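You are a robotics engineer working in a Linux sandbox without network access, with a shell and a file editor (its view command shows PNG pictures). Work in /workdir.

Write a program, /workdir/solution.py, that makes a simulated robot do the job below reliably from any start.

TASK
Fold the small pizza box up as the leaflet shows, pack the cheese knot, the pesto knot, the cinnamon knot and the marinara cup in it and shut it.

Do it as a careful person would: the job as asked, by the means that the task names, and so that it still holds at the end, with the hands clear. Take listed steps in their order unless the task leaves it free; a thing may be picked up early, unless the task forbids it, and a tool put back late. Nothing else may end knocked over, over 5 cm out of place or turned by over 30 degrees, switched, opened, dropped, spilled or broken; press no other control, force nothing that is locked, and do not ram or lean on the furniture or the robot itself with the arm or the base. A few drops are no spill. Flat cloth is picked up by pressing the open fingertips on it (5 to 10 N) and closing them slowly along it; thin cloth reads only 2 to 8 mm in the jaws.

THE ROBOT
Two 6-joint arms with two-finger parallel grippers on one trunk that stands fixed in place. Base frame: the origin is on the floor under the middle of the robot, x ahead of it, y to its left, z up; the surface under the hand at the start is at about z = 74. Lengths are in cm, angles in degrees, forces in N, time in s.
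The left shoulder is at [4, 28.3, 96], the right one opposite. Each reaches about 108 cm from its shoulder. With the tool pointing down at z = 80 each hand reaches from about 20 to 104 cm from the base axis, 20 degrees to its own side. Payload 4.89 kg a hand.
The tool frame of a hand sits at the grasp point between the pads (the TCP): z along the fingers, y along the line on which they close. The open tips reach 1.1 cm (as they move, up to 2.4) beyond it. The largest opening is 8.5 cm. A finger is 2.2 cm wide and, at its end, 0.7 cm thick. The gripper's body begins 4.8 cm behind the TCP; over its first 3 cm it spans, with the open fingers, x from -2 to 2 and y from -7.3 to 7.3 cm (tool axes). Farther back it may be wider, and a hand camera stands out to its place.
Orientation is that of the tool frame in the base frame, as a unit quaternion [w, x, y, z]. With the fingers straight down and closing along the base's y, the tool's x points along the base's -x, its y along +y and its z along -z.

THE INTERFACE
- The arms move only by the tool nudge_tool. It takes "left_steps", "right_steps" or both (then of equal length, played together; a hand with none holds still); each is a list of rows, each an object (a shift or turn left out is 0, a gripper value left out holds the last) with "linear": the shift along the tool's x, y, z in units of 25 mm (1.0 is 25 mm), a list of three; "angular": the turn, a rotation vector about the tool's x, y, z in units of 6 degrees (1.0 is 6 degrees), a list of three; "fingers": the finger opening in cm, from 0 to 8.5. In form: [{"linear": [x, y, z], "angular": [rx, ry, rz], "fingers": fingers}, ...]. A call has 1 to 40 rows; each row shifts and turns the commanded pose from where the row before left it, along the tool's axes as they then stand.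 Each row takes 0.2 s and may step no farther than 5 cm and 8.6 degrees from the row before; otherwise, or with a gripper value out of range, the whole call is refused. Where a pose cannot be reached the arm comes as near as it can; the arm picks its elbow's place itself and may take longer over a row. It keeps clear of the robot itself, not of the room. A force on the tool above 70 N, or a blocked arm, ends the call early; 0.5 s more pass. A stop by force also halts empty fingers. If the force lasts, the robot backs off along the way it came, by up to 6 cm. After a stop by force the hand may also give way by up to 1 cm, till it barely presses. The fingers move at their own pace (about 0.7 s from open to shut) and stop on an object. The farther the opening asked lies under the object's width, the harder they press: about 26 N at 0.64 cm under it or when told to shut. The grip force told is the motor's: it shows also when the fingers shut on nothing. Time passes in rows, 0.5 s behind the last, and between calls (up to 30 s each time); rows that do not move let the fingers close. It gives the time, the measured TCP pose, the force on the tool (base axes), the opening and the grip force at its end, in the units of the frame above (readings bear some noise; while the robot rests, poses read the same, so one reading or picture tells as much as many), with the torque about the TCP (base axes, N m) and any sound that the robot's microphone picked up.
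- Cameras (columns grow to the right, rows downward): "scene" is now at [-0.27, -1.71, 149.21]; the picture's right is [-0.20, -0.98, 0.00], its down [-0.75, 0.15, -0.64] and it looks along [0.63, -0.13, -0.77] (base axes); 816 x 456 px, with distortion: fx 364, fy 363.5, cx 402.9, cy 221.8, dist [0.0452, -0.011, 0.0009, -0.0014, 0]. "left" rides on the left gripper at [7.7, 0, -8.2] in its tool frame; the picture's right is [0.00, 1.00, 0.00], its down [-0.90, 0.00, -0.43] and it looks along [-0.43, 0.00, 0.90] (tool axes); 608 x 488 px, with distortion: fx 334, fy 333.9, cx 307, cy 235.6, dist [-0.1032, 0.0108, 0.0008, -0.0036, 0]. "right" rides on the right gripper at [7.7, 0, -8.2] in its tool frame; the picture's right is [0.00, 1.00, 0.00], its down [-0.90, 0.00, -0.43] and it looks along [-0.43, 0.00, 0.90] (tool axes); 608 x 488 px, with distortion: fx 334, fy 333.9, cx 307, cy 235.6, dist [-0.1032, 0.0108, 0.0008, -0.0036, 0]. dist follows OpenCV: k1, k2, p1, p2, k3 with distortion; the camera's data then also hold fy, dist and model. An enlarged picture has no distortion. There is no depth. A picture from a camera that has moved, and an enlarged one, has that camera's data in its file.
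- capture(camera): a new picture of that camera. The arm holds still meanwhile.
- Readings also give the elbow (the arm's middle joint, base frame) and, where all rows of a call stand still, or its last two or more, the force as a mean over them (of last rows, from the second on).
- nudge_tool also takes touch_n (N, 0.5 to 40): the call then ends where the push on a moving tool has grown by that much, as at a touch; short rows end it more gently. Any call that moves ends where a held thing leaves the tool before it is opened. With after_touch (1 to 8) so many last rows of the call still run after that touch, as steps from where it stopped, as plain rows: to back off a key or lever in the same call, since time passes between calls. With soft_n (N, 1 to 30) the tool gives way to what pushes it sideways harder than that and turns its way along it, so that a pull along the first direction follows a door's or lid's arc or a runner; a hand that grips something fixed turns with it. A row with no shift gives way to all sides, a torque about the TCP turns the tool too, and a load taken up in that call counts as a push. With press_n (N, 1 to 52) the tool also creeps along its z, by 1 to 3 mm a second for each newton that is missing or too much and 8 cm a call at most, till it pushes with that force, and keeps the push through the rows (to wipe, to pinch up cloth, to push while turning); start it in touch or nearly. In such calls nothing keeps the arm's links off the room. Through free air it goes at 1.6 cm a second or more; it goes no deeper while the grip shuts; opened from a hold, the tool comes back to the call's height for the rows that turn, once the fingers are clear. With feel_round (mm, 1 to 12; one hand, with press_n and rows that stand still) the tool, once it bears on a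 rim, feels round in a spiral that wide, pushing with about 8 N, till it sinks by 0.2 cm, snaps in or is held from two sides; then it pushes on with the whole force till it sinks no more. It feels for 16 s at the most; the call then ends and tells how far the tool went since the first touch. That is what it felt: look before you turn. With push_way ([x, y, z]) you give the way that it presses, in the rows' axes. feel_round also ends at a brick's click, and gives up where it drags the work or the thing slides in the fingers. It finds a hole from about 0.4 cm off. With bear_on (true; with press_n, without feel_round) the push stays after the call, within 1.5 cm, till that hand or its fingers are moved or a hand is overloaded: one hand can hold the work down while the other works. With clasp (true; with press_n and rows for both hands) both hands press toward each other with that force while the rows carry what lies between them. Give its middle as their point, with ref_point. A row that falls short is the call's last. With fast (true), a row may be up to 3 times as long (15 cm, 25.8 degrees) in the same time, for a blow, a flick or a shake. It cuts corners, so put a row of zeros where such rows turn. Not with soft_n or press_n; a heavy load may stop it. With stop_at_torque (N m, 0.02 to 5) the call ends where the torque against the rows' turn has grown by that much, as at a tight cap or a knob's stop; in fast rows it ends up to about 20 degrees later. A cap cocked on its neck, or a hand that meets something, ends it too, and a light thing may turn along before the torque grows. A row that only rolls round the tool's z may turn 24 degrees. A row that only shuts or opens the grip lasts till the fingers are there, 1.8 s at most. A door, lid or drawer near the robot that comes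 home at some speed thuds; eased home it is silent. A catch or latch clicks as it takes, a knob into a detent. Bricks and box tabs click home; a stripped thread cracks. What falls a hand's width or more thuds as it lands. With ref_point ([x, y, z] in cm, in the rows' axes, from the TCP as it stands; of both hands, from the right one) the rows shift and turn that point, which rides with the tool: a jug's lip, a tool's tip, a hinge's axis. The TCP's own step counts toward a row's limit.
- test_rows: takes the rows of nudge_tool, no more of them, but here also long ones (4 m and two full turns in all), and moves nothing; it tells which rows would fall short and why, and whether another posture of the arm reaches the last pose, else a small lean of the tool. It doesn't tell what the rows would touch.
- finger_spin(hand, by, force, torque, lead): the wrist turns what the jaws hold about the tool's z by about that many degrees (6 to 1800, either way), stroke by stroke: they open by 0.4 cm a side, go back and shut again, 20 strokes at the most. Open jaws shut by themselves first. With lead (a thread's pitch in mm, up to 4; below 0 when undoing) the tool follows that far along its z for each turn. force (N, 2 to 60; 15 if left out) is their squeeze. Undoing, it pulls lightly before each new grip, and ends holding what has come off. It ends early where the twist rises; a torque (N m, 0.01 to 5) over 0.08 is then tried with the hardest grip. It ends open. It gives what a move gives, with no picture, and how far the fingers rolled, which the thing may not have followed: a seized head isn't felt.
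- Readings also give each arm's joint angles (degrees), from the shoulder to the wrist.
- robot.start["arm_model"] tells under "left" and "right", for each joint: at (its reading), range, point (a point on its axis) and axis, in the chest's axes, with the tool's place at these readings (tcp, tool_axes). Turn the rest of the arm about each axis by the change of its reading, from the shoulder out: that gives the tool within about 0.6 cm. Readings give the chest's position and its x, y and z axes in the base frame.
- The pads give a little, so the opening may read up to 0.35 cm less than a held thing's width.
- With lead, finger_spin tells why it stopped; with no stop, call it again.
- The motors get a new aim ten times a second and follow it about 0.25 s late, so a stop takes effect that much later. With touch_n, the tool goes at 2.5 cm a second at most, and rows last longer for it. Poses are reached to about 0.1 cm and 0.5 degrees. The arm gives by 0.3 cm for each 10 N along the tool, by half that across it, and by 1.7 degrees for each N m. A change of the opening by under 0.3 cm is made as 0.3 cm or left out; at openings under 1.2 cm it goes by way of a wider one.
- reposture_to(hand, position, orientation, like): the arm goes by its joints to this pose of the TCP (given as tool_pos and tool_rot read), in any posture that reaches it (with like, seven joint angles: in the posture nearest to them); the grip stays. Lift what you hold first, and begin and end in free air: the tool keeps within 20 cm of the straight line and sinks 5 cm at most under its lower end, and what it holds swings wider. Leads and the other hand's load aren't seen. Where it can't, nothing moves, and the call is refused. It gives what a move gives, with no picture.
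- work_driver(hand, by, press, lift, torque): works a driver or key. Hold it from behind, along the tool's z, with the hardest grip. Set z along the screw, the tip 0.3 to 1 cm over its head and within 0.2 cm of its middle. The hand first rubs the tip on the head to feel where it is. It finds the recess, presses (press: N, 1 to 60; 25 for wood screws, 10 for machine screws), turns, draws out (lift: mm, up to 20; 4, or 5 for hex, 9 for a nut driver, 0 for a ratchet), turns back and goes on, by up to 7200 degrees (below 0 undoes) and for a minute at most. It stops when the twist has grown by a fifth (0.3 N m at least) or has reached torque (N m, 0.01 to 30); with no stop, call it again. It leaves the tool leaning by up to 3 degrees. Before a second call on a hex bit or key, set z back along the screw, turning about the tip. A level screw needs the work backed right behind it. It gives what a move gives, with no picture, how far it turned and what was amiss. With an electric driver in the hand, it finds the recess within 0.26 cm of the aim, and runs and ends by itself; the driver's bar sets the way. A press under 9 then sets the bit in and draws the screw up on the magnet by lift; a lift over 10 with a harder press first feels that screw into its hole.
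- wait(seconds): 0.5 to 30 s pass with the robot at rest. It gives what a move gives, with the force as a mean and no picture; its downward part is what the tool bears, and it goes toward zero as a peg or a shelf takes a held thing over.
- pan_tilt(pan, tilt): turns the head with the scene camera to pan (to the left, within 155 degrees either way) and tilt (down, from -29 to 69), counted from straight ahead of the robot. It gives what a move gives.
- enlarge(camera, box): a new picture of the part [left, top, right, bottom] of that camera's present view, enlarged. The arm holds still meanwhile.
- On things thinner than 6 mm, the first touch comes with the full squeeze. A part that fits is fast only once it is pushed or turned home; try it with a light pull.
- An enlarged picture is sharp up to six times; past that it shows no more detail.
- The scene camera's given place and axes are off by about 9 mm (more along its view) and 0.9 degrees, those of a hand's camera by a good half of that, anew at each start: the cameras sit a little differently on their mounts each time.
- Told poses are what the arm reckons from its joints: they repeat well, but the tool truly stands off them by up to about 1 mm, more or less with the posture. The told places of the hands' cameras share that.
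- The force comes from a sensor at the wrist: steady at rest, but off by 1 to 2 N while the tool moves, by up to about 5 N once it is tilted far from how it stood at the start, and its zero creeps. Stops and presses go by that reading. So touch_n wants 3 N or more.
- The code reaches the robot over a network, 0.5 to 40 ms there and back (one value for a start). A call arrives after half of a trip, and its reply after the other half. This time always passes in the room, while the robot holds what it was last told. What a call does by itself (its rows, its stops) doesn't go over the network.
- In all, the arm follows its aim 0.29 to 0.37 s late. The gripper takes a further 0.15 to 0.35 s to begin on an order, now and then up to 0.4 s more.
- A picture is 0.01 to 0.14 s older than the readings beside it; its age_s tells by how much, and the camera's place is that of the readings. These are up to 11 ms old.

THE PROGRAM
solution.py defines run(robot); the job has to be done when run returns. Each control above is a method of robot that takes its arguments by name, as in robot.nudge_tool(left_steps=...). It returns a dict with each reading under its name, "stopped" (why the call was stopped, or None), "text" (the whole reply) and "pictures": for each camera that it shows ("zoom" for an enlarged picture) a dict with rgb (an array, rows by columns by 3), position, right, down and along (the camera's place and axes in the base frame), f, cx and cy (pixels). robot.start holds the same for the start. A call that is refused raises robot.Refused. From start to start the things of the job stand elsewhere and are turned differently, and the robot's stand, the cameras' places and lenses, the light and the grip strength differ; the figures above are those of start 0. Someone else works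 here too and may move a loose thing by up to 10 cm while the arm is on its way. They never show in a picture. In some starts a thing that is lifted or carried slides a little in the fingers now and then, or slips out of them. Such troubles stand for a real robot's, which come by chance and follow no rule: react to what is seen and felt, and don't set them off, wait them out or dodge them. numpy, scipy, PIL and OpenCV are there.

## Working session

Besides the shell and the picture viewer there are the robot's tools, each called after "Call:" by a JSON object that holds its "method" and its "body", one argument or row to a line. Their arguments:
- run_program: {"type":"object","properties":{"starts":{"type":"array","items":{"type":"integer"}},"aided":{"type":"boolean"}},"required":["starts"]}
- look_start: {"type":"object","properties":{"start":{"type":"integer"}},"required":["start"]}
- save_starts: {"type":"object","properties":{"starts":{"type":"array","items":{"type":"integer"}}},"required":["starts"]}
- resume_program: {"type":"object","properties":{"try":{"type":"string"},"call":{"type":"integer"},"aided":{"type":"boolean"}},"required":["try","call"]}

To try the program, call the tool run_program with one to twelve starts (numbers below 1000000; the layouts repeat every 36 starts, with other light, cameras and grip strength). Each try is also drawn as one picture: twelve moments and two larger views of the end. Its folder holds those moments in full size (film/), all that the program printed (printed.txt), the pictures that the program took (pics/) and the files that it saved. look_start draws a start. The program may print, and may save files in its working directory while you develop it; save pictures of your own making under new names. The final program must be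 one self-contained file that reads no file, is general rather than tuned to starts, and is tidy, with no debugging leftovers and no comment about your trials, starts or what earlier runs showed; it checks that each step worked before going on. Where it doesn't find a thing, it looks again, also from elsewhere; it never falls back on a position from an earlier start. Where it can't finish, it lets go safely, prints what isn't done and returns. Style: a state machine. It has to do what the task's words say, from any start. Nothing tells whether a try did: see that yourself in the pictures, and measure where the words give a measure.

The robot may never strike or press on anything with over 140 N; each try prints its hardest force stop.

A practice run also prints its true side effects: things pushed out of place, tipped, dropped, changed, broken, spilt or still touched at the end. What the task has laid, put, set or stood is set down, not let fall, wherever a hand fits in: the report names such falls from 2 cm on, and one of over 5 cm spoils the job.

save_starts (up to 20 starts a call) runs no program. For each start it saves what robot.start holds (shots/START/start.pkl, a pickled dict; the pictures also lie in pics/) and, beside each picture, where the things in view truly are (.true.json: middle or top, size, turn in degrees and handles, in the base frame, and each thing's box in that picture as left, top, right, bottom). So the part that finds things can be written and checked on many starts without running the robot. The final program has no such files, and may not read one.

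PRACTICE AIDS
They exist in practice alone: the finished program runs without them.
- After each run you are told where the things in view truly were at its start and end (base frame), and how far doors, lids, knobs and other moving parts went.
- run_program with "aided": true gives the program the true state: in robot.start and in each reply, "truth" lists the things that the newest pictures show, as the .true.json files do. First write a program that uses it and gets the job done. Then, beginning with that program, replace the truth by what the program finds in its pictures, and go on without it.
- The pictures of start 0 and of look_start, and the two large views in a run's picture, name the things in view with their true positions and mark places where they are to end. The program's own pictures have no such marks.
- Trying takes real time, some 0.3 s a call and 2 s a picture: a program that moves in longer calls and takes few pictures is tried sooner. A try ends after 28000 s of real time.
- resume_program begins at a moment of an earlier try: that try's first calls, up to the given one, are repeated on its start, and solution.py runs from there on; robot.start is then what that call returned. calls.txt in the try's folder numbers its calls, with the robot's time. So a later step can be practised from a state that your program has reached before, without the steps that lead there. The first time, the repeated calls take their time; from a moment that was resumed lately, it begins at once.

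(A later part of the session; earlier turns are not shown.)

```bash
cd /workdir && cat src/e_plan.py
```

```text
# ---------------------------------------------------------------------------------- planning

SIDES = ('right side', 'left side')
EARS = ('right front ear', 'left front ear', 'right back ear', 'left back ear')
FRONT = ('front wall', 'wall top', 'inner wall')
WINGS = ('right wing', 'left wing')
CREASED = dict(zip(FRONT, (50, 56, 27)))
WALLED = dict.fromkeys(SIDES + EARS + FRONT, 90)
FOLDED = {**WALLED, **dict.fromkeys(WINGS, 92), 'flap': 68}
OVERFOLD = {**dict.fromkeys(SIDES + EARS, 166), **dict.fromkeys(WINGS, 161), 'flap': 124}
BULKY = [6, 7, 9, 10, 12, 16, 19, 22, 24, 30]
HOVER = 12.0
SLOTS = A([(3.4, 3.6), (-3.4, 3.6), (3.4, -3.2), (-3.4, -3.2)])

Stance = namedtuple('Stance', 'margin worker work hold')
Reach = namedtuple('Reach', 'margin hand first then lean')


def hovering(tip, R=down(0)):
    """Where a fingertip waits before it comes down along its own axis."""
    return tip + R[:, 2] / R[2, 2] * max(HOVER - tip[2], 5)


def width(name):
    """How far a panel reaches out from its crease."""
    panel = BLANK[name]
    return ((panel.outline - panel.hinge) @ heading(panel.out)).max()


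def rate_poses(room, hand, p, R, opening=0):
    """The margin that each row of tool poses leaves an arm, and the arm's shape at each pose."""
    q, slack = ARMS[hand].solve(p, R)
    margin = np.where(abs(np.diff(q[..., 5])).max(-1, initial=0) > 180, -9, slack.min(-1))
    balls = np.zeros(p.shape[:-1] + (len(RADII), 3))
    reached = margin > 0
    if reached.any():
        balls[reached] = ARMS[hand].balls(q[reached], opening)
        margin[reached] = np.minimum(margin[reached], room.clearance(balls[reached]).min(-1))
    return margin, balls


class Ways:
    """Several ways for one hand to do its part, each a row of (fingertip, orientation)."""

    def __init__(self, ways, costs=None, opening=0):
        self.ways, self.opening = ways, opening
        self.costs = np.zeros(len(ways)) if costs is None else A(costs)
        self.R = A([[R for _, R in way] for way in ways])
        self.tips = A([[tip for tip, _ in way] for way in ways], float)
        self.p = self.tips - self.R[..., 2] * TIP

    def rate(self, room, hand, box):
        """As `rate_poses`; a way that scrapes the table with a tightly folded arm is a last resort."""
        margin, balls = rate_poses(room, hand, box.world(self.p), box.axes @ self.R, self.opening)
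        cramped = norm((box.world(self.tips) - ARMS[hand].base)[..., :2]) < 37
        return np.minimum(margin, np.where(cramped & (self.tips[..., 2] < 0.5), 0.8, 9).min(-1)), balls


class Holds(Ways):
    """Ways to press a closed, leaning hand on one of the points, clear of the box in all states."""
    WRIST = slice(17, 25)

    def __init__(self, points, states):
        self.shapes, ways, costs = [Box(folds=state) for state in states], [], []
        for point, lean, toward, spin in product(points, (20, 30, 42, 54), range(0, 360, 30), (180, 0)):
            R = down(toward + spin, lean, toward)
            tip = A([*point, CARD + 1.1 * sin(lean)])
            ways.append([(tip, R), (hovering(tip, R), R), ((tip + hovering(tip, R)) / 2, R)])
            costs.append(0.03 * lean + 1.5 * (lean > 45) + 0.1 * norm(A(point) - points[0]))
        found = Ways(ways)
        balls = hand_balls(found.p[:, 0], found.R[:, 0])[:, 2:]
        gap = (np.minimum(self.distance(balls), balls[..., 2]) - HAND_BALLS[2:, 3]).min(1)
        keep = np.flatnonzero(gap > 0.6)
        super().__init__([ways[k] for k in keep], [costs[k] + max(0, 1.5 - gap[k]) for k in keep])

    def distance(self, points):
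        return np.min([shape.distance(points + TABLE * UP) for shape in self.shapes], 0)

    def rate(self, room, hand, box):
        margin, balls = super().rate(room, hand, box)
        usable = margin > 0
        if usable.any():
            gaps = self.distance(box.local(balls[usable, 0, self.WRIST])) - RADII[self.WRIST]
            margin[usable] = np.minimum(margin[usable], gaps.min(-1) - 0.3)
        return margin, balls


class Task:
    """A step for two hands: one works while the other holds the box down.

    `support` lists (x, y, depth): points that have to lie so far inside the table's edge.
    """

    def __init__(self, name, state, work, hold, support):
        self.name, self.work, self.hold, self.support = name, work, hold, A(support, float)
        self.outline = Box(folds=state).outline()

    def margin(self, room, box):
        return self.stance(room, box).margin

    def stance(self, room, box):
        """The best choice of hands and ways with the box where it is."""
        best = Stance(-9, None, None, None)
        room_left = (room.lookup(box.world(self.support * (1, 1, 0)))[0] - self.support[:, 2]).min()
        room_left = min(room_left, room.lookup(box.world(self.outline))[1:].min() + 0.5, 3)
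        top = -np.inf
        for hand in HANDS if room_left > 0 else ():
            work, working = self.work.rate(room, hand, box)
            if work.max() <= 0:
                continue
            hold, holding = self.hold.rate(room, OTHER[hand], box)
            hold = np.minimum(hold, room.lookup(box.world(self.hold.tips[:, 0]))[0] - 3)
            ways, usable = np.flatnonzero(work > 0), np.flatnonzero(hold > 0)
            if not len(usable):
                continue
            margins = np.minimum(np.minimum(work[ways, None], hold[usable]), room_left)
            costs = self.work.costs[ways, None] + self.hold.costs[usable]
            margins = np.minimum(margins, ball_gap(working[ways, None, -1], holding[usable, 0], BULKY) - 1)
            for k in np.argsort(-worth(margins, costs), axis=None)[:16]:
                i, j = np.unravel_index(k, margins.shape)
                if worth(margins[i, j], costs[i, j]) <= top:
                    break
                poses, holder = working[ways[i]], holding[usable[j]]
                margin = min(margins[i, j], ball_gap(poses, holder[0]).min() - 1,
                             ball_gap(poses[[0, -1]], holder[1]).min() - 1)
                if worth(margin, costs[i, j]) > top:
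                    top = worth(margin, costs[i, j])
                    best = Stance(margin, hand, self.work.ways[ways[i]], self.hold.ways[usable[j]])
        return best


def worth(margin, cost):
    return margin + 2 * np.minimum(margin, 1.5) - 0.5 * cost


def over_path(name, top, shift):
    """A fingertip's way from a panel's free edge up and over its crease, `shift` from its middle."""
    panel, reach, path = BLANK[name], width(name), []
    for fold in np.linspace(10, top, 26):
        if fold < 90:
            early = max(0, 1 - fold / 57)
            out, up = reach * cos(fold) - 0.8 * early, max(0.1, reach * sin(fold) - 1.2 + 0.6 * early)
        else:
            out, up = (reach - 1.2) * cos(fold), (reach - 1.2) * sin(fold) + CARD / 2 * (1 - cos(fold))
        path.append(panel.hinge * (1, 1, 0) + heading(panel.out) * (out + CARD / 2 * sin(fold) + 1.1)
                    + heading(panel.out + 90) * shift + UP * up)
    return path


def flap_task(name, state, done, points, shifts):
    """Folding up a panel that lies flat on the table."""
    panel, top = BLANK[name], OVERFOLD[name]
    start, ways = panel.hinge * (1, 1, 0) + heading(panel.out) * (width(name) + 2), []
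    for shift in shifts:
        over = over_path(name, top, shift)
        ways += [[(tip, down(panel.out + spin)) for tip in (hovering(start), start, over[12], over[-1])]
                 for spin in (0, 180)]
    work = Ways(ways, np.repeat(np.abs(shifts), 2) * 0.1)
    hold = Holds(points, [done, {**done, name: top}])
    return Task(name, state, work, hold, [(*start[:2], 2), (*points[0], 4), (0, 3, 6)])


def ear_path(name, R, top):
    """A fingertip's sweep round an ear's upright crease."""
    sx, sy = np.sign(BLANK[name].hinge[:2])
    path = []
    for fold in np.r_[-50, np.linspace(-30, top, 19)]:
        along, behind = A([-sx * sin(fold), sy * cos(fold), 0]), A([sx * cos(fold), sy * sin(fold), 0])
        finger = CARD / 2 + 1.1 * abs(R[:, 0] @ behind) + 0.7 * abs(R[:, 1] @ behind)
        path.append(A([sx * 9.15, sy * 9.35, 2.2]) + 3.8 * along + behind * (finger + max(0, -fold) / 23))
    return path


def side_push(name, R):
    """A fingertip's way that sets the side wall next to an ear upright again."""
    sx, sy = np.sign(BLANK[name].hinge[:2])
    finger = 1.1 * abs(R[0, 0]) + 0.7 * abs(R[0, 1])
    return [A([sx * (x + finger), sy * y, 4.1]) for x, y in ((11, 12), (11, 6.5), (8.95, 6.5), (10.5, 6.5))]


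def ear_task(name):
    ways = []
    for yaw in (0, 90, 180, 270):
        path = ear_path(name, down(yaw), OVERFOLD[name])
        tips = [hovering(path[0]), *path[:2], *path[3::3], hovering(path[8])]
        ways.append([(tip, down(yaw)) for tip in tips])
    state, (sx, sy) = dict.fromkeys(SIDES, 90), np.sign(BLANK[name].hinge[:2])
    points = [(0, -sy), (-3 * sx, -4 * sy), (0, 6 - 18 * sy), (-4 * sx, 27), (-4 * sx, -18)]
    hold = Holds(points, [{**state, **dict.fromkeys(EARS, fold)} for fold in (0, 95)])
    return Task(name, state, Ways(ways), hold, [(0, 0, 7), (0, 6, 4), (0, -5, 4)])


def front_path(R, lean):
    """A fingertip's way that stands the front wall up and bends its inner wall over.

    On the way the hand comes to lean away from the box by `lean`.
    """
    path = []
    for fold in range(6, 91, 4):
        early = max(0, 1 - fold / 69)
        path.append(A([0, -10.75 - 10.5 * cos(fold) - CARD / 2 * sin(fold) + 0.8 * early,
                       min(8.2, 10.5 * sin(fold) - 2.3 + 1.3 * early)]))
    for tilt in range(10, 91, 10):
        crease = A([0, -9.65 + 0.75 * sin(tilt / 2), 5.2 + 0.75 * cos(tilt / 2)])
        path.append(crease + rot(X, -tilt) @ (0, -CARD / 2, 3.3) - 1.1 * cos(tilt) * Y)
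    path += list(np.linspace((0, -5.9, 5.2), (0, -6.9, 3.9), 6))
    leans = np.interp(range(len(path)), [8, 22], [0, lean])
    return [(tip + UP * 1.1 * sin(each), rot(X, each) @ R) for tip, each in zip(path, leans)]


def wall_pinch(lean, y, z):
    """Tip, tilt and opening with one finger on the front wall's top edge and one's end at y, z."""
    tilt, inner = rot(X, -lean), A([0, y, z])
    opening = (inner - (0, -9.8, 5.35)) @ tilt[:, 1]
    return inner - tilt[:, 1] * opening / 2 - tilt[:, 2] * (TIP - tip_length(opening)), tilt, opening


def crease_task():
    ways = [[((0, -22, HOVER), R), ((0, -22, 0), R), *front_path(R, lean)[12::8]]
            for lean in (0, 18) for R in (down(90), down(270))]
    state = dict.fromkeys(SIDES + EARS, 93)
    hold = Holds([(0, 6), (0, 4), (0, 8)], [state])
    return Task('front wall', state, Ways(ways, [0, 0, 1, 1]), hold, [(0, -22, 2), (0, -5, 6)])


def roll_task():
    poses = (((0, -20, HOVER), 20), ((0, -20, 3.5), 20), ((0, -8, 5), 20),
             ((0, -8.5, 2.6), 0), ((0, -9.2, HOVER), 0), ((0, -9.5, 2), -30))
    ways = Ways([[(tip, rot(X, tilt) @ down(yaw)) for tip, tilt in poses] for yaw in (0, 180)], opening=3)
    state = {**dict.fromkeys(SIDES + EARS, 93), **CREASED}
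    hold = Holds([(0, 6), (0, 12), (0, 18), (0, 24)], [state])
    return Task('inner wall', state, ways, hold, [(0, -10, 2), (0, -5, 6)])


def lid_point(wall, lid, along=18.35):
    """A point on the lid's middle line, for folds of the back wall and of the lid."""
    return A([0, 9.65 + 5.1 * cos(wall) + along * cos(wall + lid),
              CARD / 2 + 5.1 * sin(wall) + along * sin(wall + lid)])


def lid_arc(swing):
    """Where an upright fingertip stands behind the lid's edge to swing it up so far."""
    edge = lid_point(swing, 0)
    return edge + 1.25 * Y - UP * min(edge[2] - 0.5, np.interp(swing, [10, 45, 90], [3.5, 2.8, 3.8]))


def lid_push(swing):
    """Where the fingertip bears on the lid once the back wall stands and the lid swings on."""
    lean = np.interp(swing, [90, 130], [0, 20])
    touch = lid_point(90, swing - 90, np.interp(swing, [100, 145], [15.5, 8.5]))
    off = CARD / 2 + 1.1 * abs(sin(swing + lean))
    return touch + off * A([0, sin(swing), -cos(swing)]), down(90, lean, 90)


def flap_grip(swing, yaw):
    """Where the fingers hold the lid's flap while they lift the lid so far."""
    tilt = rot(X, 0.62 * swing)
    return lid_point(0.62 * swing, 0.38 * swing) + 1.8 * tilt[:, 2], tilt @ down(yaw)


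BEHIND_LID = A([0, 36.2, 0.6])
BACK_PUSH = down(90, 35, 90)
TO_BACK_WALL = ((0, 13.9, 18), (0, 13.4, 10), (0, 12.6, 6), (0, 10.6, 4.5))
FROM_BACK_WALL = ((0, 14, 5), (0, 24, 12), (0, 28, 26))
TUCK = down(-90, 25, -90)
ON_TABLE = [(x, y, 0) for x in (-9, 9) for y in (-9.5, 9.5)]


def lift_task():
    ways = [[(hovering(tip), R), *(flap_grip(swing, yaw) for swing in (0, 20, 35, 50, 65))]
            for yaw in (0, 180) for tip, R in [flap_grip(0, yaw)]]
    hold = Holds([(0, -1), (0, 2)], [FOLDED, {**FOLDED, 'back wall': 40, 'lid': 25}])
    return Task('lift', FOLDED, Ways(ways, opening=4), hold, [(0, 0, 7), (0, 14, 2)])


def raise_task():
    way = [(tip, down(90)) for tip in (BEHIND_LID + 18 * UP, BEHIND_LID, lid_arc(45), lid_arc(90))]
    way += [(tip, BACK_PUSH) for tip in TO_BACK_WALL + FROM_BACK_WALL]
    states = [{**FOLDED, 'back wall': wall, 'lid': lid} for wall, lid in ((0, 0), (60, 40), (90, 10))]
    hold = Holds([(0, -1), (0, -3)], states)
    return Task('raise', FOLDED, Ways([way]), hold, [(0, 0, 7), (0, 9, 2)])


def shut_task():
    way = [(tip, down(90)) for tip in (BEHIND_LID + 22 * UP, BEHIND_LID, lid_arc(45), lid_arc(90))]
    way += [lid_push(swing) for swing in (128, 150, 180)]
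    hold = Ways([[(A([0, -9.3, 6.0]), TUCK), (A([0, -16, 14.0]), TUCK)]])
    return Task('shut', {**FOLDED, 'back wall': 25, 'lid': 5}, Ways([way]), hold, ON_TABLE)


def carry_path(box, source, target):
    """Where a carried thing's underside goes: low over the table and just over the box's wall."""
    line = np.linspace(source, target, 2 + int(norm(target - source) / 2))
    heights = np.arange(4.0, 26, 0.5)
    rim = A([(2.6 * cos(a), 2.6 * sin(a), z) for a in range(0, 360, 45) for z in (0, 1.5, 3)])
    points = np.dstack(np.broadcast_arrays(line[:, :1], line[:, 1:], TABLE + heights))
    clear = box.distance(points[:, :, None] + rim).min(2) > 1.0
    clear &= box.distance(points + 10 * UP) > 6.5
    lowest = np.where(clear, heights[0], np.minimum(heights + 0.5, heights[-1])).max(1)
    return np.c_[line, TABLE + ndimage.maximum_filter1d(lowest, 3)]


def gripping(foot, yaw, lean, back=0):
    """The tool's place and turn as it holds a thing that stands at `foot`, or so far back from there."""
    R = down(yaw) @ rot(Y, lean)
    return foot + 1.35 * UP - (1.3 + back) * R[:, 2], R


class Packing:
    """The step that puts one thing into its slot; `places` tells where all the things are."""

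    def __init__(self, name, slot, places):
        self.name, self.slot, self.places = name, slot, places

    def yaws(self, room, box):
        """The turns of the hand at which the open fingers come down clear of everything else."""
        place = self.places[self.name]
        others = A([other for name, other in self.places.items() if name != self.name])
        yaws = azimuth(others[norm(others - place).argmin()] - place) + np.arange(0, 360, 22.5)
        fingers = A([hand_balls(A([*place, TABLE + 3]), down(yaw), 7)[:8] for yaw in yaws])
        gaps = np.min([norm(fingers[:, :2, None, :2] - others).min((1, 2)) - 3.6,
                       abs(room.lookup(fingers[:, :2])[2] + 1).min(1) + 0.3,
                       (box.distance(fingers) - RADII[:8]).min(1)], 0)
        return yaws[gaps > min(gaps.max(), 2) - 0.3]

    def reach(self, room, box):
        """The best hand with its turns for taking the thing and setting it down, upright if it can be."""
        place, target = A([*self.places[self.name], TABLE]), box.world([*self.slot, 0])
        pairs = A([(yaw, yaw + wrap(box.pose[2] + 45 + 90 * k - yaw))
                   for yaw in self.yaws(room, box) for k in range(4)])
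        pairs = pairs[abs(pairs[:, 1] - pairs[:, 0]) <= 70]
        stations = [(share, place + share * (target - place) + height * UP, back) for share, height, back
                    in ((0, 0, 10), (0, 6, 0), (0.5, 6, 0), (1, 10, 0), (1, 0, 0))]
        best = Reach(-9, None, None, None, None)
        for lean in (0, 15, -15, 30, -30):
            poses = [[gripping(foot, first + share * (then - first), lean, back)
                      for share, foot, back in stations] for first, then in pairs]
            p, R = (A([[pose[k] for pose in row] for row in poses]) for k in (0, 1))
            for hand in HANDS:
                margin, balls = rate_poses(room, hand, p, R, 6)
                if margin.max() > 0:
                    margin = np.minimum(margin, (box.distance(balls) - RADII)[..., 4:].min((1, 2)) + 1)
                    margin = np.minimum(margin, 3 - abs(lean) / 20) - abs(pairs[:, 1] - pairs[:, 0]) / 500
                    if margin.max() > best.margin:
                        best = Reach(margin.max(), hand, *pairs[margin.argmax()], lean)
            if best.margin > 1.3 or any(self.stands_near(arm) for arm in ARMS.values()):
                break
        return best

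    def stands_near(self, arm):
        return arm.solve(A([*self.places[self.name], TABLE + 13]), down(180))[1] > 2

    def margin(self, room, box):
        if box.folds['back wall'] < 5:
            box = box.folded({**FOLDED, 'back wall': 30, 'lid': 12})
        line = np.linspace([*self.places[self.name], TABLE + 10], box.world([*self.slot, 10]), 20)
        margin = min(room.lookup(box.world(ON_TABLE))[0].min(),
                     box.distance(line).min() - 2, box.distance(line + 6 * UP).min() - 6)
        return min(margin, self.reach(room, box).margin) if margin > 0 else margin


def make_tasks(places):
    """All steps in their order, as groups whose members may come in any order."""
    sides = [flap_task(name, {}, dict.fromkeys(SIDES, 90), [(-2.5 * sx, y) for y in (0, -3, 3)], (0, -5, 5))
             for name, sx in zip(SIDES, (1, -1))]
    wings = [flap_task(name, WALLED, FOLDED, [(-3 * sx, y) for y in (25.5, 22, 29)], (0, -3.5, 3.5))
             for name, sx in zip(WINGS, (1, -1))]
    flap = flap_task('flap', {**FOLDED, 'flap': 0}, FOLDED, [(0, 22), (0, 19)], (0, -4, 4))
    packing = [[Packing(name, slot, places)] for name, slot in zip(THINGS, SLOTS)]
    return [sides, [ear_task(name) for name in EARS], [crease_task()], [roll_task()], wings + [flap],
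            [lift_task()], [raise_task()], *packing, [shut_task()]]


def sliding_grips(box):
    """Where a hand may take the box to slide it, as (fingertip, orientation, cost)."""
    walls = [(A([9.15 * sx, y, 3]), 90, X) for name, sx in zip(SIDES, (1, -1)) if box.folds[name] > 70
             for y in (0, -3)]
    walls += [(A([x, -9.25, 3]), 0, Y) for x in (0, -3, 3) if box.folds['inner wall'] > 70]
    grips = [(tip, rot(across, lean) @ down(yaw + spin), abs(lean) / 20 + abs(tip[:2]).min() / 10)
             for lean in (0, -25, 25) for tip, yaw, across in walls for spin in (0, 180)]
    grips = grips or [(A([0, 6, CARD + 1.1 * sin(lean)]), down(toward + 180, lean, toward), lean / 20)
                      for lean in (0, 20, 40) for toward in range(0, 360, 30)]
    hands = A([box.world(hand_balls(tip - R[:, 2] * TIP, R, 3)) for tip, R, _ in grips])
    gaps = (box.distance(hands) - HAND_BALLS[:, 3])[:, 4:].min(1)
    return [grip for grip, gap in zip(grips, gaps) if gap > 0.5]


def rate_grip(room, hand, poses, tip, R):
    """The margin that one grip leaves at each pose of the box, and the tool's places and turns."""
    axes = Rotation.from_rotvec(poses[:, 2:] * UP, degrees=True).as_matrix()
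    p, R = poses * (1, 1, 0) + TABLE * UP + axes @ (tip - R[:, 2] * TIP), axes @ R
    return rate_poses(room, hand, np.stack([p, p - 10 * R[..., 2]], 1), np.stack([R, R], 1), 3)[0], p, R


def grip_margins(room, box, poses):
    """How well some hand can take the box at each of the poses."""
    margins = np.full(len(poses), -9.0)
    for (tip, R, _), hand in product(sliding_grips(box), HANDS):
        poor = margins < 3
        if poor.any():
            margins[poor] = np.maximum(margins[poor], rate_grip(room, hand, poses[poor], tip, R)[0])
    return margins


def plan_slides(room, box, path):
    """Hands with their tool poses along a path of box poses, those first that follow most of it."""
    plans = []
    for (tip, R, cost), hand in product(sliding_grips(box), HANDS):
        margin, p, turned = rate_grip(room, hand, path, tip, R)
        roll = ARMS[hand].solve(p, turned)[0][:, 5]
        count = np.argmin(np.r_[(margin > 0.7) & (abs(np.diff(roll, prepend=roll[0])) < 90), False])
        if count > 1:
            plans.append((cost - count - min(margin[:count].min(), 3) / 3, hand, p[:count], turned[:count]))
    return [plan[1:] for plan in sorted(plans, key=lambda plan: plan[0])]


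class Moves:
    """The poses to which the box can be slid, with the cheapest way to each."""
    BETWEEN = ((1.5, 1.5, 5), (0, 0, 5), (1.5, 1.5, 0), (1.5, 0, 0), (0, 1.5, 0))

    def __init__(self, room, box, turning):
        self.turning = turning
        steps = [np.arange(-24, 25) * 3.0, np.arange(-33, 34) * 3.0, np.arange(36 if turning else 1) * 10.0]
        poses = box.pose + np.stack(np.meshgrid(*steps, indexing='ij'), -1)
        here = np.ravel_multi_index((24, 33, 0), poses.shape[:3])
        self.poses = poses.reshape(-1, 3)
        outline = box.outline()
        hull = outline[cv2.convexHull(outline[:, :2].astype(np.float32), returnPoints=False)[:, 0]]
        outline = np.concatenate([np.linspace(a, b, 2 + int(norm(b - a) / 3))[1:]
                                  for a, b in zip(hull, np.roll(hull, 1, 0))])
        free = np.full((len(self.poses), 4), -9.0)
        near = room.lookup(self.poses)[0] > 4
        near &= np.min([norm(self.poses[:, :2] - arm.base[:2]) for arm in ARMS.values()], 0) < 92
        near[here] = True
        for yaw in np.unique(self.poses[:, 2]):
            pick = np.flatnonzero(near & (self.poses[:, 2] == yaw))
            points = self.poses[pick, None] * (1, 1, 0) + np.r_[[(0, 5, 0)], outline] @ rot(UP, yaw).T
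            inside, tall, low = room.lookup(points)
            trunk = np.maximum(points[..., 0] - 16, abs(points[..., 1]) - 54)
            free[pick] = np.c_[inside[:, 0] - 5, tall.min(1), low.min(1), trunk.min(1)]
        usable = (free >= np.minimum(1.5, free[here] - 0.1)).all(1)
        grip = np.zeros(len(usable))
        grip[usable] = grip_margins(room, box, self.poses[usable])
        usable = (usable & (grip >= min(1.2, grip[here]))).reshape(poses.shape[:3])
        free = np.minimum(free.min(1), grip)
        index = np.arange(usable.size).reshape(usable.shape)
        links = []
        for step in A(list(np.ndindex(3, 3, 3 if turning else 1))) - (1, 1, turning):
            both = usable & np.roll(usable, step, (0, 1, 2))
            ends = index[both], np.roll(index, step, (0, 1, 2))[both]
            links.append((*ends, norm(step * (3, 3, 2.5)) * (1 + np.maximum(0, 3 - free[ends[1]])) + 1e-3))
        starts, ends, costs = (np.concatenate(each) for each in zip(*links))
        self.costs, self.before = dijkstra(sparse.csr_matrix((costs, (starts, ends)), (usable.size,) * 2),
                                           indices=here, return_predecessors=True)
        self.coarse = (np.indices(usable.shape).sum(0) % 2 == 0) & (index % usable.shape[2] % 2 == 0)
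        self.coarse = (self.coarse & (np.indices(usable.shape)[0] % 2 == 0)).ravel()

    def best(self, box, demands):
        """The way to the nearest pose that suits the first demand and as many next ones as may be."""
        reachable = np.flatnonzero(np.isfinite(self.costs))
        reachable = reachable[np.argsort(self.costs[reachable])]
        coarse, ends = self.coarse[reachable], np.empty((0, 5))
        rounds = [(reachable[coarse], 0, 1.5), (reachable[~coarse], 0, 0.9)]
        rounds += [(reachable, A(nudge) * (1, 1, self.turning), 0.7) for nudge in self.BETWEEN]
        for nodes, nudge, enough in rounds:
            poses = self.poses[nodes] + nudge
            ends = np.r_[ends, np.c_[poses, nodes, [demands[0](box.at(pose)) for pose in poses]]]
            if (ends[:, 4] > enough).any():
                break
        else:
            return None
        ends = ends[ends[:, 4] >= min(1.5, ends[:, 4].max())][:150]
        for demand in demands[1:]:
            margins = np.minimum(ends[:, 4], [demand(box.at(end[:3])) for end in ends])
            if not (margins > 1.2).any():
                break
            ends = np.c_[ends[:, :4], margins][margins > 1.2]
        end = ends[(self.costs[ends[:, 3].astype(int)] - 12 * ends[:, 4]).argmin()]
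        nodes = [int(end[3])]
        while self.before[nodes[-1]] >= 0:
            nodes.append(self.before[nodes[-1]])
        path = self.poses[nodes[::-1]]
        if (path[-1] != end[:3]).any():
            path = np.r_[path, [end[:3]]]
        path[:, 2] = np.unwrap(path[:, 2], period=360)
        return path
```

```bash
cd /workdir && cat src/f_move.py
```

```text
# ------------------------------------------------------------------------------------ moving

Pose = namedtuple('Pose', 'p R fingers', defaults=[None])


def shifted(pose, by):
    return pose._replace(p=pose.p + by)


def stepped(start, way, step, turn):
    """The poses of a way, with more put in between where a step would be too long."""
    poses = []
    for pose in way:
        spin = Rotation.from_matrix(start.R.T @ pose.R).as_rotvec(degrees=True)
        count = int(max(norm(pose.p - start.p) / step, norm(spin) / turn) - 1e-6) + 1
        poses += [Pose(start.p + (pose.p - start.p) * k / count,
                       start.R @ rot(unit(spin), norm(spin) * k / count), pose.fingers)
                  for k in range(1, count + 1)]
        start = pose
    return poses


def row_between(a, b):
    spin = Rotation.from_matrix(a.R.T @ b.R).as_rotvec(degrees=True)
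    row = {'linear': np.round(a.R.T @ (b.p - a.p) / 2.5, 5).tolist(),
           'angular': np.round(spin / 6, 5).tolist()}
    return row if b.fingers is None else {**row, 'fingers': float(b.fingers)}


def waypoints(hand, ends):
    """The given postures of an arm, the same lifted, and high ones all round in which it may wait."""
    arm = ARMS[hand]
    p, R, _ = arm.chain(A(ends))
    lifted, slack = arm.solve(p[:, None] + np.outer([6, 14, 24], UP), np.stack([R] * 3, 1))
    places = A([arm.base + out * heading(swing * arm.side) + up * UP for swing in range(-50, 80, 25)
                for out, up in ((36, 18), (52, 18), (42, 34))])
    waiting = arm.solve(places, A([down(180)] * len(places)))[0]
    waiting[:, 5] = np.resize(np.clip(A(ends)[:, 5], -120, 120), len(places))
    return np.concatenate([ends, lifted[slack > 0.5], waiting])


class Routes:
    """Free ways for both arms, moved one at a time along straight lines of their joint angles."""
    WIDE = 2.5

    def __init__(self, room, box, ends, openings):
        self.room, self.box, self.openings = room, box, openings
        self.postures = [waypoints(hand, ends[hand]) for hand in HANDS]
        self.shapes = [ARMS[hand].balls(q, openings[hand]) for hand, q in zip(HANDS, self.postures)]
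        self.efforts = [(abs(q[:, None] - q) * (1.3, 1.3, 1, 1, 1, 0.8)).max(-1) for q in self.postures]
        left, right = map(self.clearance, self.shapes)
        apart = ball_gap(self.shapes[0][:, None], self.shapes[1]) - 1
        self.gaps = np.minimum(np.minimum.outer(left, right), apart)
        self.leg = lru_cache(None)(self.leg)

    def clearance(self, balls):
        return np.min([self.room.clearance(balls), (self.box.distance(balls) - RADII).min(-1),
                       balls[:, 0, 2] - TABLE - 6], 0)

    def leg(self, arm, a, b):
        a, b = self.postures[arm][[a, b]]
        path = np.linspace(a, b, 2 + int(abs(b - a).max() / 2.5))
        balls = ARMS[HANDS[arm]].balls(path, self.openings[HANDS[arm]])
        return path, balls, self.clearance(balls), abs(path - a)[:, :5].max(1) * 0.1

    def is_free(self, arm, before, after):
        """Whether one arm's move keeps wide of everything, but for its ends."""
        _, balls, clearance, along = self.leg(arm, before[arm], after[arm])
        least = np.minimum(self.gaps[before] + along, self.gaps[after] + along[::-1]) - 0.4
        least, other = np.minimum(least, self.WIDE), self.shapes[1 - arm][before[1 - arm]]
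        return (clearance > least).all() and (ball_gap(balls, other) - 1 > least).all()

    def search(self, wanted):
        """The cheapest moves, as (hand, joint angles), from the first postures to a wanted pair."""
        wanted = np.argwhere(wanted & (self.gaps > min(-0.5, self.gaps[0, 0])))
        if not len(wanted):
            return None
        usable = self.gaps >= min(self.WIDE, self.gaps[0, 0], self.gaps[tuple(wanted.T)].max()) - 0.4
        left = np.min([np.add.outer(self.efforts[0][i], self.efforts[1][j]) for i, j in wanted], 0)
        queue, came = [(0, 0, (0, 0), None, 0)], {}
        for _ in range(2500):
            if not queue:
                break
            _, cost, pair, before, arm = heapq.heappop(queue)
            if pair in came or (before and not self.is_free(arm, before, pair)):
                continue
            came[pair] = before, arm
            if left[pair] == 0:
                moves = []
                while came[pair][0]:
                    (before, arm), after = came[pair], pair
                    moves.insert(0, (HANDS[arm], self.leg(arm, before[arm], after[arm])[0]))
                    pair = before
                return moves
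            for arm in (0, 1):
                for k, total in enumerate(cost + self.efforts[arm][pair[arm]] + 8):
                    after = (pair[0], k) if arm else (k, pair[1])
                    if usable[after] and after not in came:
                        heapq.heappush(queue, (total + 1.3 * left[after], total, after, pair, arm))
        return None


class Motion:
    """Moves the arms, keeping them clear of the room, the box and each other."""

    def __init__(self, robot):
        self.robot, self.reading = robot, robot.start
        self.aim = {hand: self.pose(hand) for hand in HANDS}
        self.room, self.box = Room(), Box()
        self.clicks = self.slips = 0

    def read(self, hand, what):
        return A(self.reading[f'{hand}_{what}'], float)

    def pose(self, hand):
        turn = Rotation.from_quat(np.roll(self.read(hand, 'tool_rot'), -1))
        return Pose(self.read(hand, 'tool_pos'), turn.as_matrix())

    def tip(self, hand):
        """Where the closed fingertips are, in the box frame."""
        pose = self.pose(hand)
        return self.box.local(pose.p + pose.R[:, 2] * TIP)

    def joints(self, hand):
        return ARMS[hand].solve(*self.pose(hand)[:2])[0]

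    def shape(self, hand):
        return ARMS[hand].balls(self.joints(hand), self.read(hand, 'opening'))

    def at(self, tip, R, fingers=None):
        """The pose that puts the closed fingertips at a point of the box frame."""
        R = self.box.axes @ R
        return Pose(self.box.world(tip) - R[:, 2] * TIP, R, fingers)

    def settle(self, *hands):
        self.aim.update({hand: self.pose(hand) for hand in hands})

    def go_together(self, ways, step=3.0, turn=6.0, rest=0, **options):
        """Move hands through their poses, then rest for some rows. Tells if a touch ended it."""
        paths = {hand: stepped(self.aim[hand], way, step, turn) for hand, way in ways.items()}
        count = max(map(len, paths.values())) + rest
        paths = {hand: [self.aim[hand]] + path + [path[-1]._replace(fingers=None)] * (count - len(path))
                 for hand, path in paths.items()}
        for first in range(0, count, 40):
            self.reading = self.robot.nudge_tool(**options, **{
                f'{hand}_steps': list(map(row_between, path[first:first + 40], path[first + 1:]))
                for hand, path in paths.items()})
            self.aim.update({hand: path[min(first + 40, count)]._replace(fingers=None)
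                             for hand, path in paths.items()})
            self.clicks += self.reading['text'].count('click')
            stop = self.reading['stopped'] or ''
            if 'out of reach' in self.reading['text']:
                short = max(norm(self.pose(hand).p - self.aim[hand].p) for hand in ways)
                self.settle(*ways)
                if short > 1 and not stop:
                    raise Trouble('an arm fell short of its pose')
            if stop:
                self.settle(*ways)
                if 'left the tool' in stop:
                    self.slips += 1
                    done = first + int(re.search(r'row (\d+)', stop)[1])
                    ways = {hand: path[min(done + 1, count):] for hand, path in paths.items()}
                    return self.go_together(ways, step, turn, **options)
                if 'touch_n' in options and 'changed by' in stop:
                    return True
                raise Trouble(stop)
        if 'press_n' in options:
            self.settle(*ways)
        return False

    def go(self, hand, way, **options):
        return self.go_together({hand: way}, **options)

    def stay(self, hand, fingers=None, rest=3, **options):
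        """Stand still for some rows, perhaps setting the fingers."""
        self.go(hand, [self.aim[hand]._replace(fingers=fingers)], rest=rest, **options)

    def feel_along(self, hand, way, **options):
        """Move through free air with care; a touch that is met twice at one place is an obstacle."""
        met = np.inf
        while self.go(hand, way, touch_n=6, **options):
            if norm(self.aim[hand].p - met) < 0.7:
                raise Trouble('something is in the way of the fingers')
            met, way = self.aim[hand].p, way[-1:]

    def land(self, hand, pose):
        """Come down until the fingers touch, which has to be near the pose."""
        self.feel_along(hand, [shifted(pose, 1.2 * UP)])
        if not self.go(hand, [shifted(pose, -1.2 * UP)], step=0.3, touch_n=4):
            raise Trouble('the fingers found nothing to press on')

    def pressing(self, hand, force):
        """The options of a move that pushes straight down; the arm gives more across the tool."""
        below = -self.aim[hand].R[2]
        way = unit(below * (1.5, 1.5, 1))
        return {'press_n': float(force * way @ below), 'push_way': way.tolist()}

    def rise(self, hand, height=HOVER):
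        """Draw a hand back along its axis until its fingertips are so high, or as far as it can go."""
        self.settle(hand)
        load = self.read(hand, 'force')[2]
        if load > 5:
            self.go(hand, [shifted(self.aim[hand], UP * (load / 25 + 0.6))], step=0.8, rest=1)
            self.settle(hand)
        p, R, _ = self.aim[hand]
        lifts = np.arange(0.5, height - self.tip(hand)[2] + 0.5, 0.5)
        way = [Pose(p + R[:, 2] / R[2, 2] * lift, R) for lift in lifts]
        way = [pose for pose in way if ARMS[hand].solve(pose.p, R)[1] > 0.2]
        if way:
            self.go(hand, [way[0], way[-1]], rest=1)
            self.settle(hand)

    def make_room(self, hand):
        """Shift a hand a little away from the other arm, if that is near."""
        apart = self.shape(hand)[:, None] - self.shape(OTHER[hand])
        gaps = norm(apart) - BERTHS[:, None] - BERTHS
        if gaps.min() < 3:
            away = unit(apart[np.unravel_index(gaps.argmin(), gaps.shape)])
            self.go(hand, [shifted(self.aim[hand], 2 * np.maximum(away, (-1, -1, 0)))], step=1, touch_n=8)
            self.settle(hand)

    def travel(self, goals, sweep=None, sight=None):
        """Bring one hand or both to their poses through free air.

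        A second arm without a goal keeps off the shapes in `sweep` and out of the balls of `sight`.
        """
        self.settle(*HANDS)
        ends = {hand: [self.joints(hand)] for hand in HANDS}
        openings = {hand: self.read(hand, 'opening') for hand in HANDS}
        for hand, pose in goals.items():
            ends[hand].append(ARMS[hand].solve(pose.p, pose.R)[0])
            openings[hand] = pose.fingers
        routes, wanted = Routes(self.room, self.box, ends, openings), []
        for hand, shapes, others in zip(HANDS, routes.shapes, routes.shapes[::-1]):
            if hand in goals:
                wanted.append(np.arange(len(shapes)) == 1)
                continue
            busy = others[1:2] if sweep is None else np.r_[others[1:2], sweep]
            fine = ball_gap(shapes[:, None], busy).min(1) > 4
            if sight is not None:
                fine &= (norm(shapes[:, :, None] - sight[:, :3]) > RADII[:, None] + sight[:, 3]).all((1, 2))
            wanted.append(fine)
        moves = routes.search(np.outer(*wanted))
        if moves is None:
            raise Blocked('there is no free way for the arms')
        for hand, legs in groupby(moves, lambda move: move[0]):
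            fingers = goals[hand].fingers if hand in goals else None
            self.follow(hand, np.concatenate([path for _, path in legs]), fingers)

    def follow(self, hand, path, fingers):
        p, R, _ = ARMS[hand].chain(path)
        effort = np.maximum(norm(np.diff(p, axis=0)) / 4.4, A(list(map(angle_between, R, R[1:]))) / 7.8)
        effort = np.r_[0, np.cumsum(effort + 1e-6)]
        marks = np.linspace(0, effort[-1], 2 + int(effort[-1]))[1:]
        p, R, _ = ARMS[hand].chain(np.stack([np.interp(marks, effort, joint) for joint in path.T], -1))
        self.go(hand, [Pose(*pose, fingers) for pose in zip(p, R)], step=4.9, turn=8.5, rest=1)
        self.settle(hand)


class Sight(Motion):
    """Takes the hand cameras to where they see, and keeps the picture of the box up to date."""
    CAMERA, GAZE = A([7.7, 0, -8.2]), A([-0.3, 0, 0.954])

    def __init__(self, robot):
        super().__init__(robot)
        self.cameras = {hand: Camera() for hand in HANDS}
        self.locked, self.doubted = (), None

    def picture(self, hand):
        picture = self.robot.capture(camera=hand)['pictures'][hand]
        return View(picture, self.cameras[hand], zip(self.shape(OTHER[hand]), RADII + 0.5))

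    def view_of(self, focus, distance, yaws, hands=HANDS):
        """The view, if there is one, from above a point, at the earliest of the yaws that suits."""
        options = []
        for hand, (rank, yaw), lean in product(hands, enumerate(yaws), (0, 12, 24, 36)):
            arm = ARMS[hand]
            R = rot(heading(azimuth(arm.base - focus) + 90), lean) @ down(yaw, 17.5, yaw + 180)
            for more in (0, 5, 10):
                p = focus - R @ (self.GAZE * (distance + more) + self.CAMERA)
                q, slack = arm.solve(p, R)
                balls = arm.balls(q, 8.5)
                if min(slack, self.room.clearance(balls), (self.box.distance(balls) - RADII).min()) > 1.5:
                    effort = abs(q - self.joints(hand)).max() + 2 * norm(p - arm.base)
                    options.append((25 * rank + 12 * (lean + more) + effort, hand, Pose(p, R, 8.5)))
                    break
        for _, hand, pose in sorted(options, key=lambda option: option[0])[:8]:
            eye = pose.p + pose.R @ self.CAMERA
            with suppress(Blocked):
                self.travel({hand: pose}, sight=np.linspace([*eye, 4], [*focus, 22], 6))
                return [self.picture(hand)]
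        return []

    def views_round(self, place, distance):
        """Views of a place, one by one: from above, then from three sides, where glare falls otherwise."""
        focus = A([*place, TABLE])
        yield from self.view_of(focus, distance, (180, 150, 210, 120, 240))
        for aside, yaws in ((-X, (90, 270, 60, 300)), (Y, (180, 150, 210)), (-Y, (0, 30, 330, 180))):
            yield from self.view_of(focus + 11 * aside, 42, yaws)

    def slack_folds(self):
        """The folds that spring, with how far they may be off."""
        return {name: 8 if name in FRONT else 3 for name, fold in self.box.folds.items()
                if abs(fold) > 5 and name not in self.locked}

    def locate(self, *hands):
        """Correct the box's pose from where the cameras are now.

        A doubt ends the step, unless the same pose was doubted before and has been inspected since.
        """
        box, share, _ = fit_box([self.picture(hand) for hand in hands], self.box, self.slack_folds())
        if share > 0.45 and self.box.is_near(box.pose, 1.5):
            self.box = self.box.at(box.pose)
        elif self.doubted is None or not self.box.is_near(self.doubted, 0.7):
            self.doubted = self.box.pose
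            raise Trouble('the box is not where it was')

    def inspect(self, names=(), focus=(0, 7)):
        """Look at the box from above; find its pose anew, and how far the named panels are folded."""
        views = []
        for turns, distance in (((0, 180, 30, 210, -30, 150, 60, 240, -60, 120), 38),
                                ((90, 270, 60, 240), 46)):
            views += self.view_of(self.box.world([*focus, 0]), distance, self.box.pose[2] + A(turns))
            box = measure_box(views, self.box, names, self.slack_folds()) if views else None
            if box is not None:
                self.box = box
                return views
        raise Trouble('the box is not to be seen')
```

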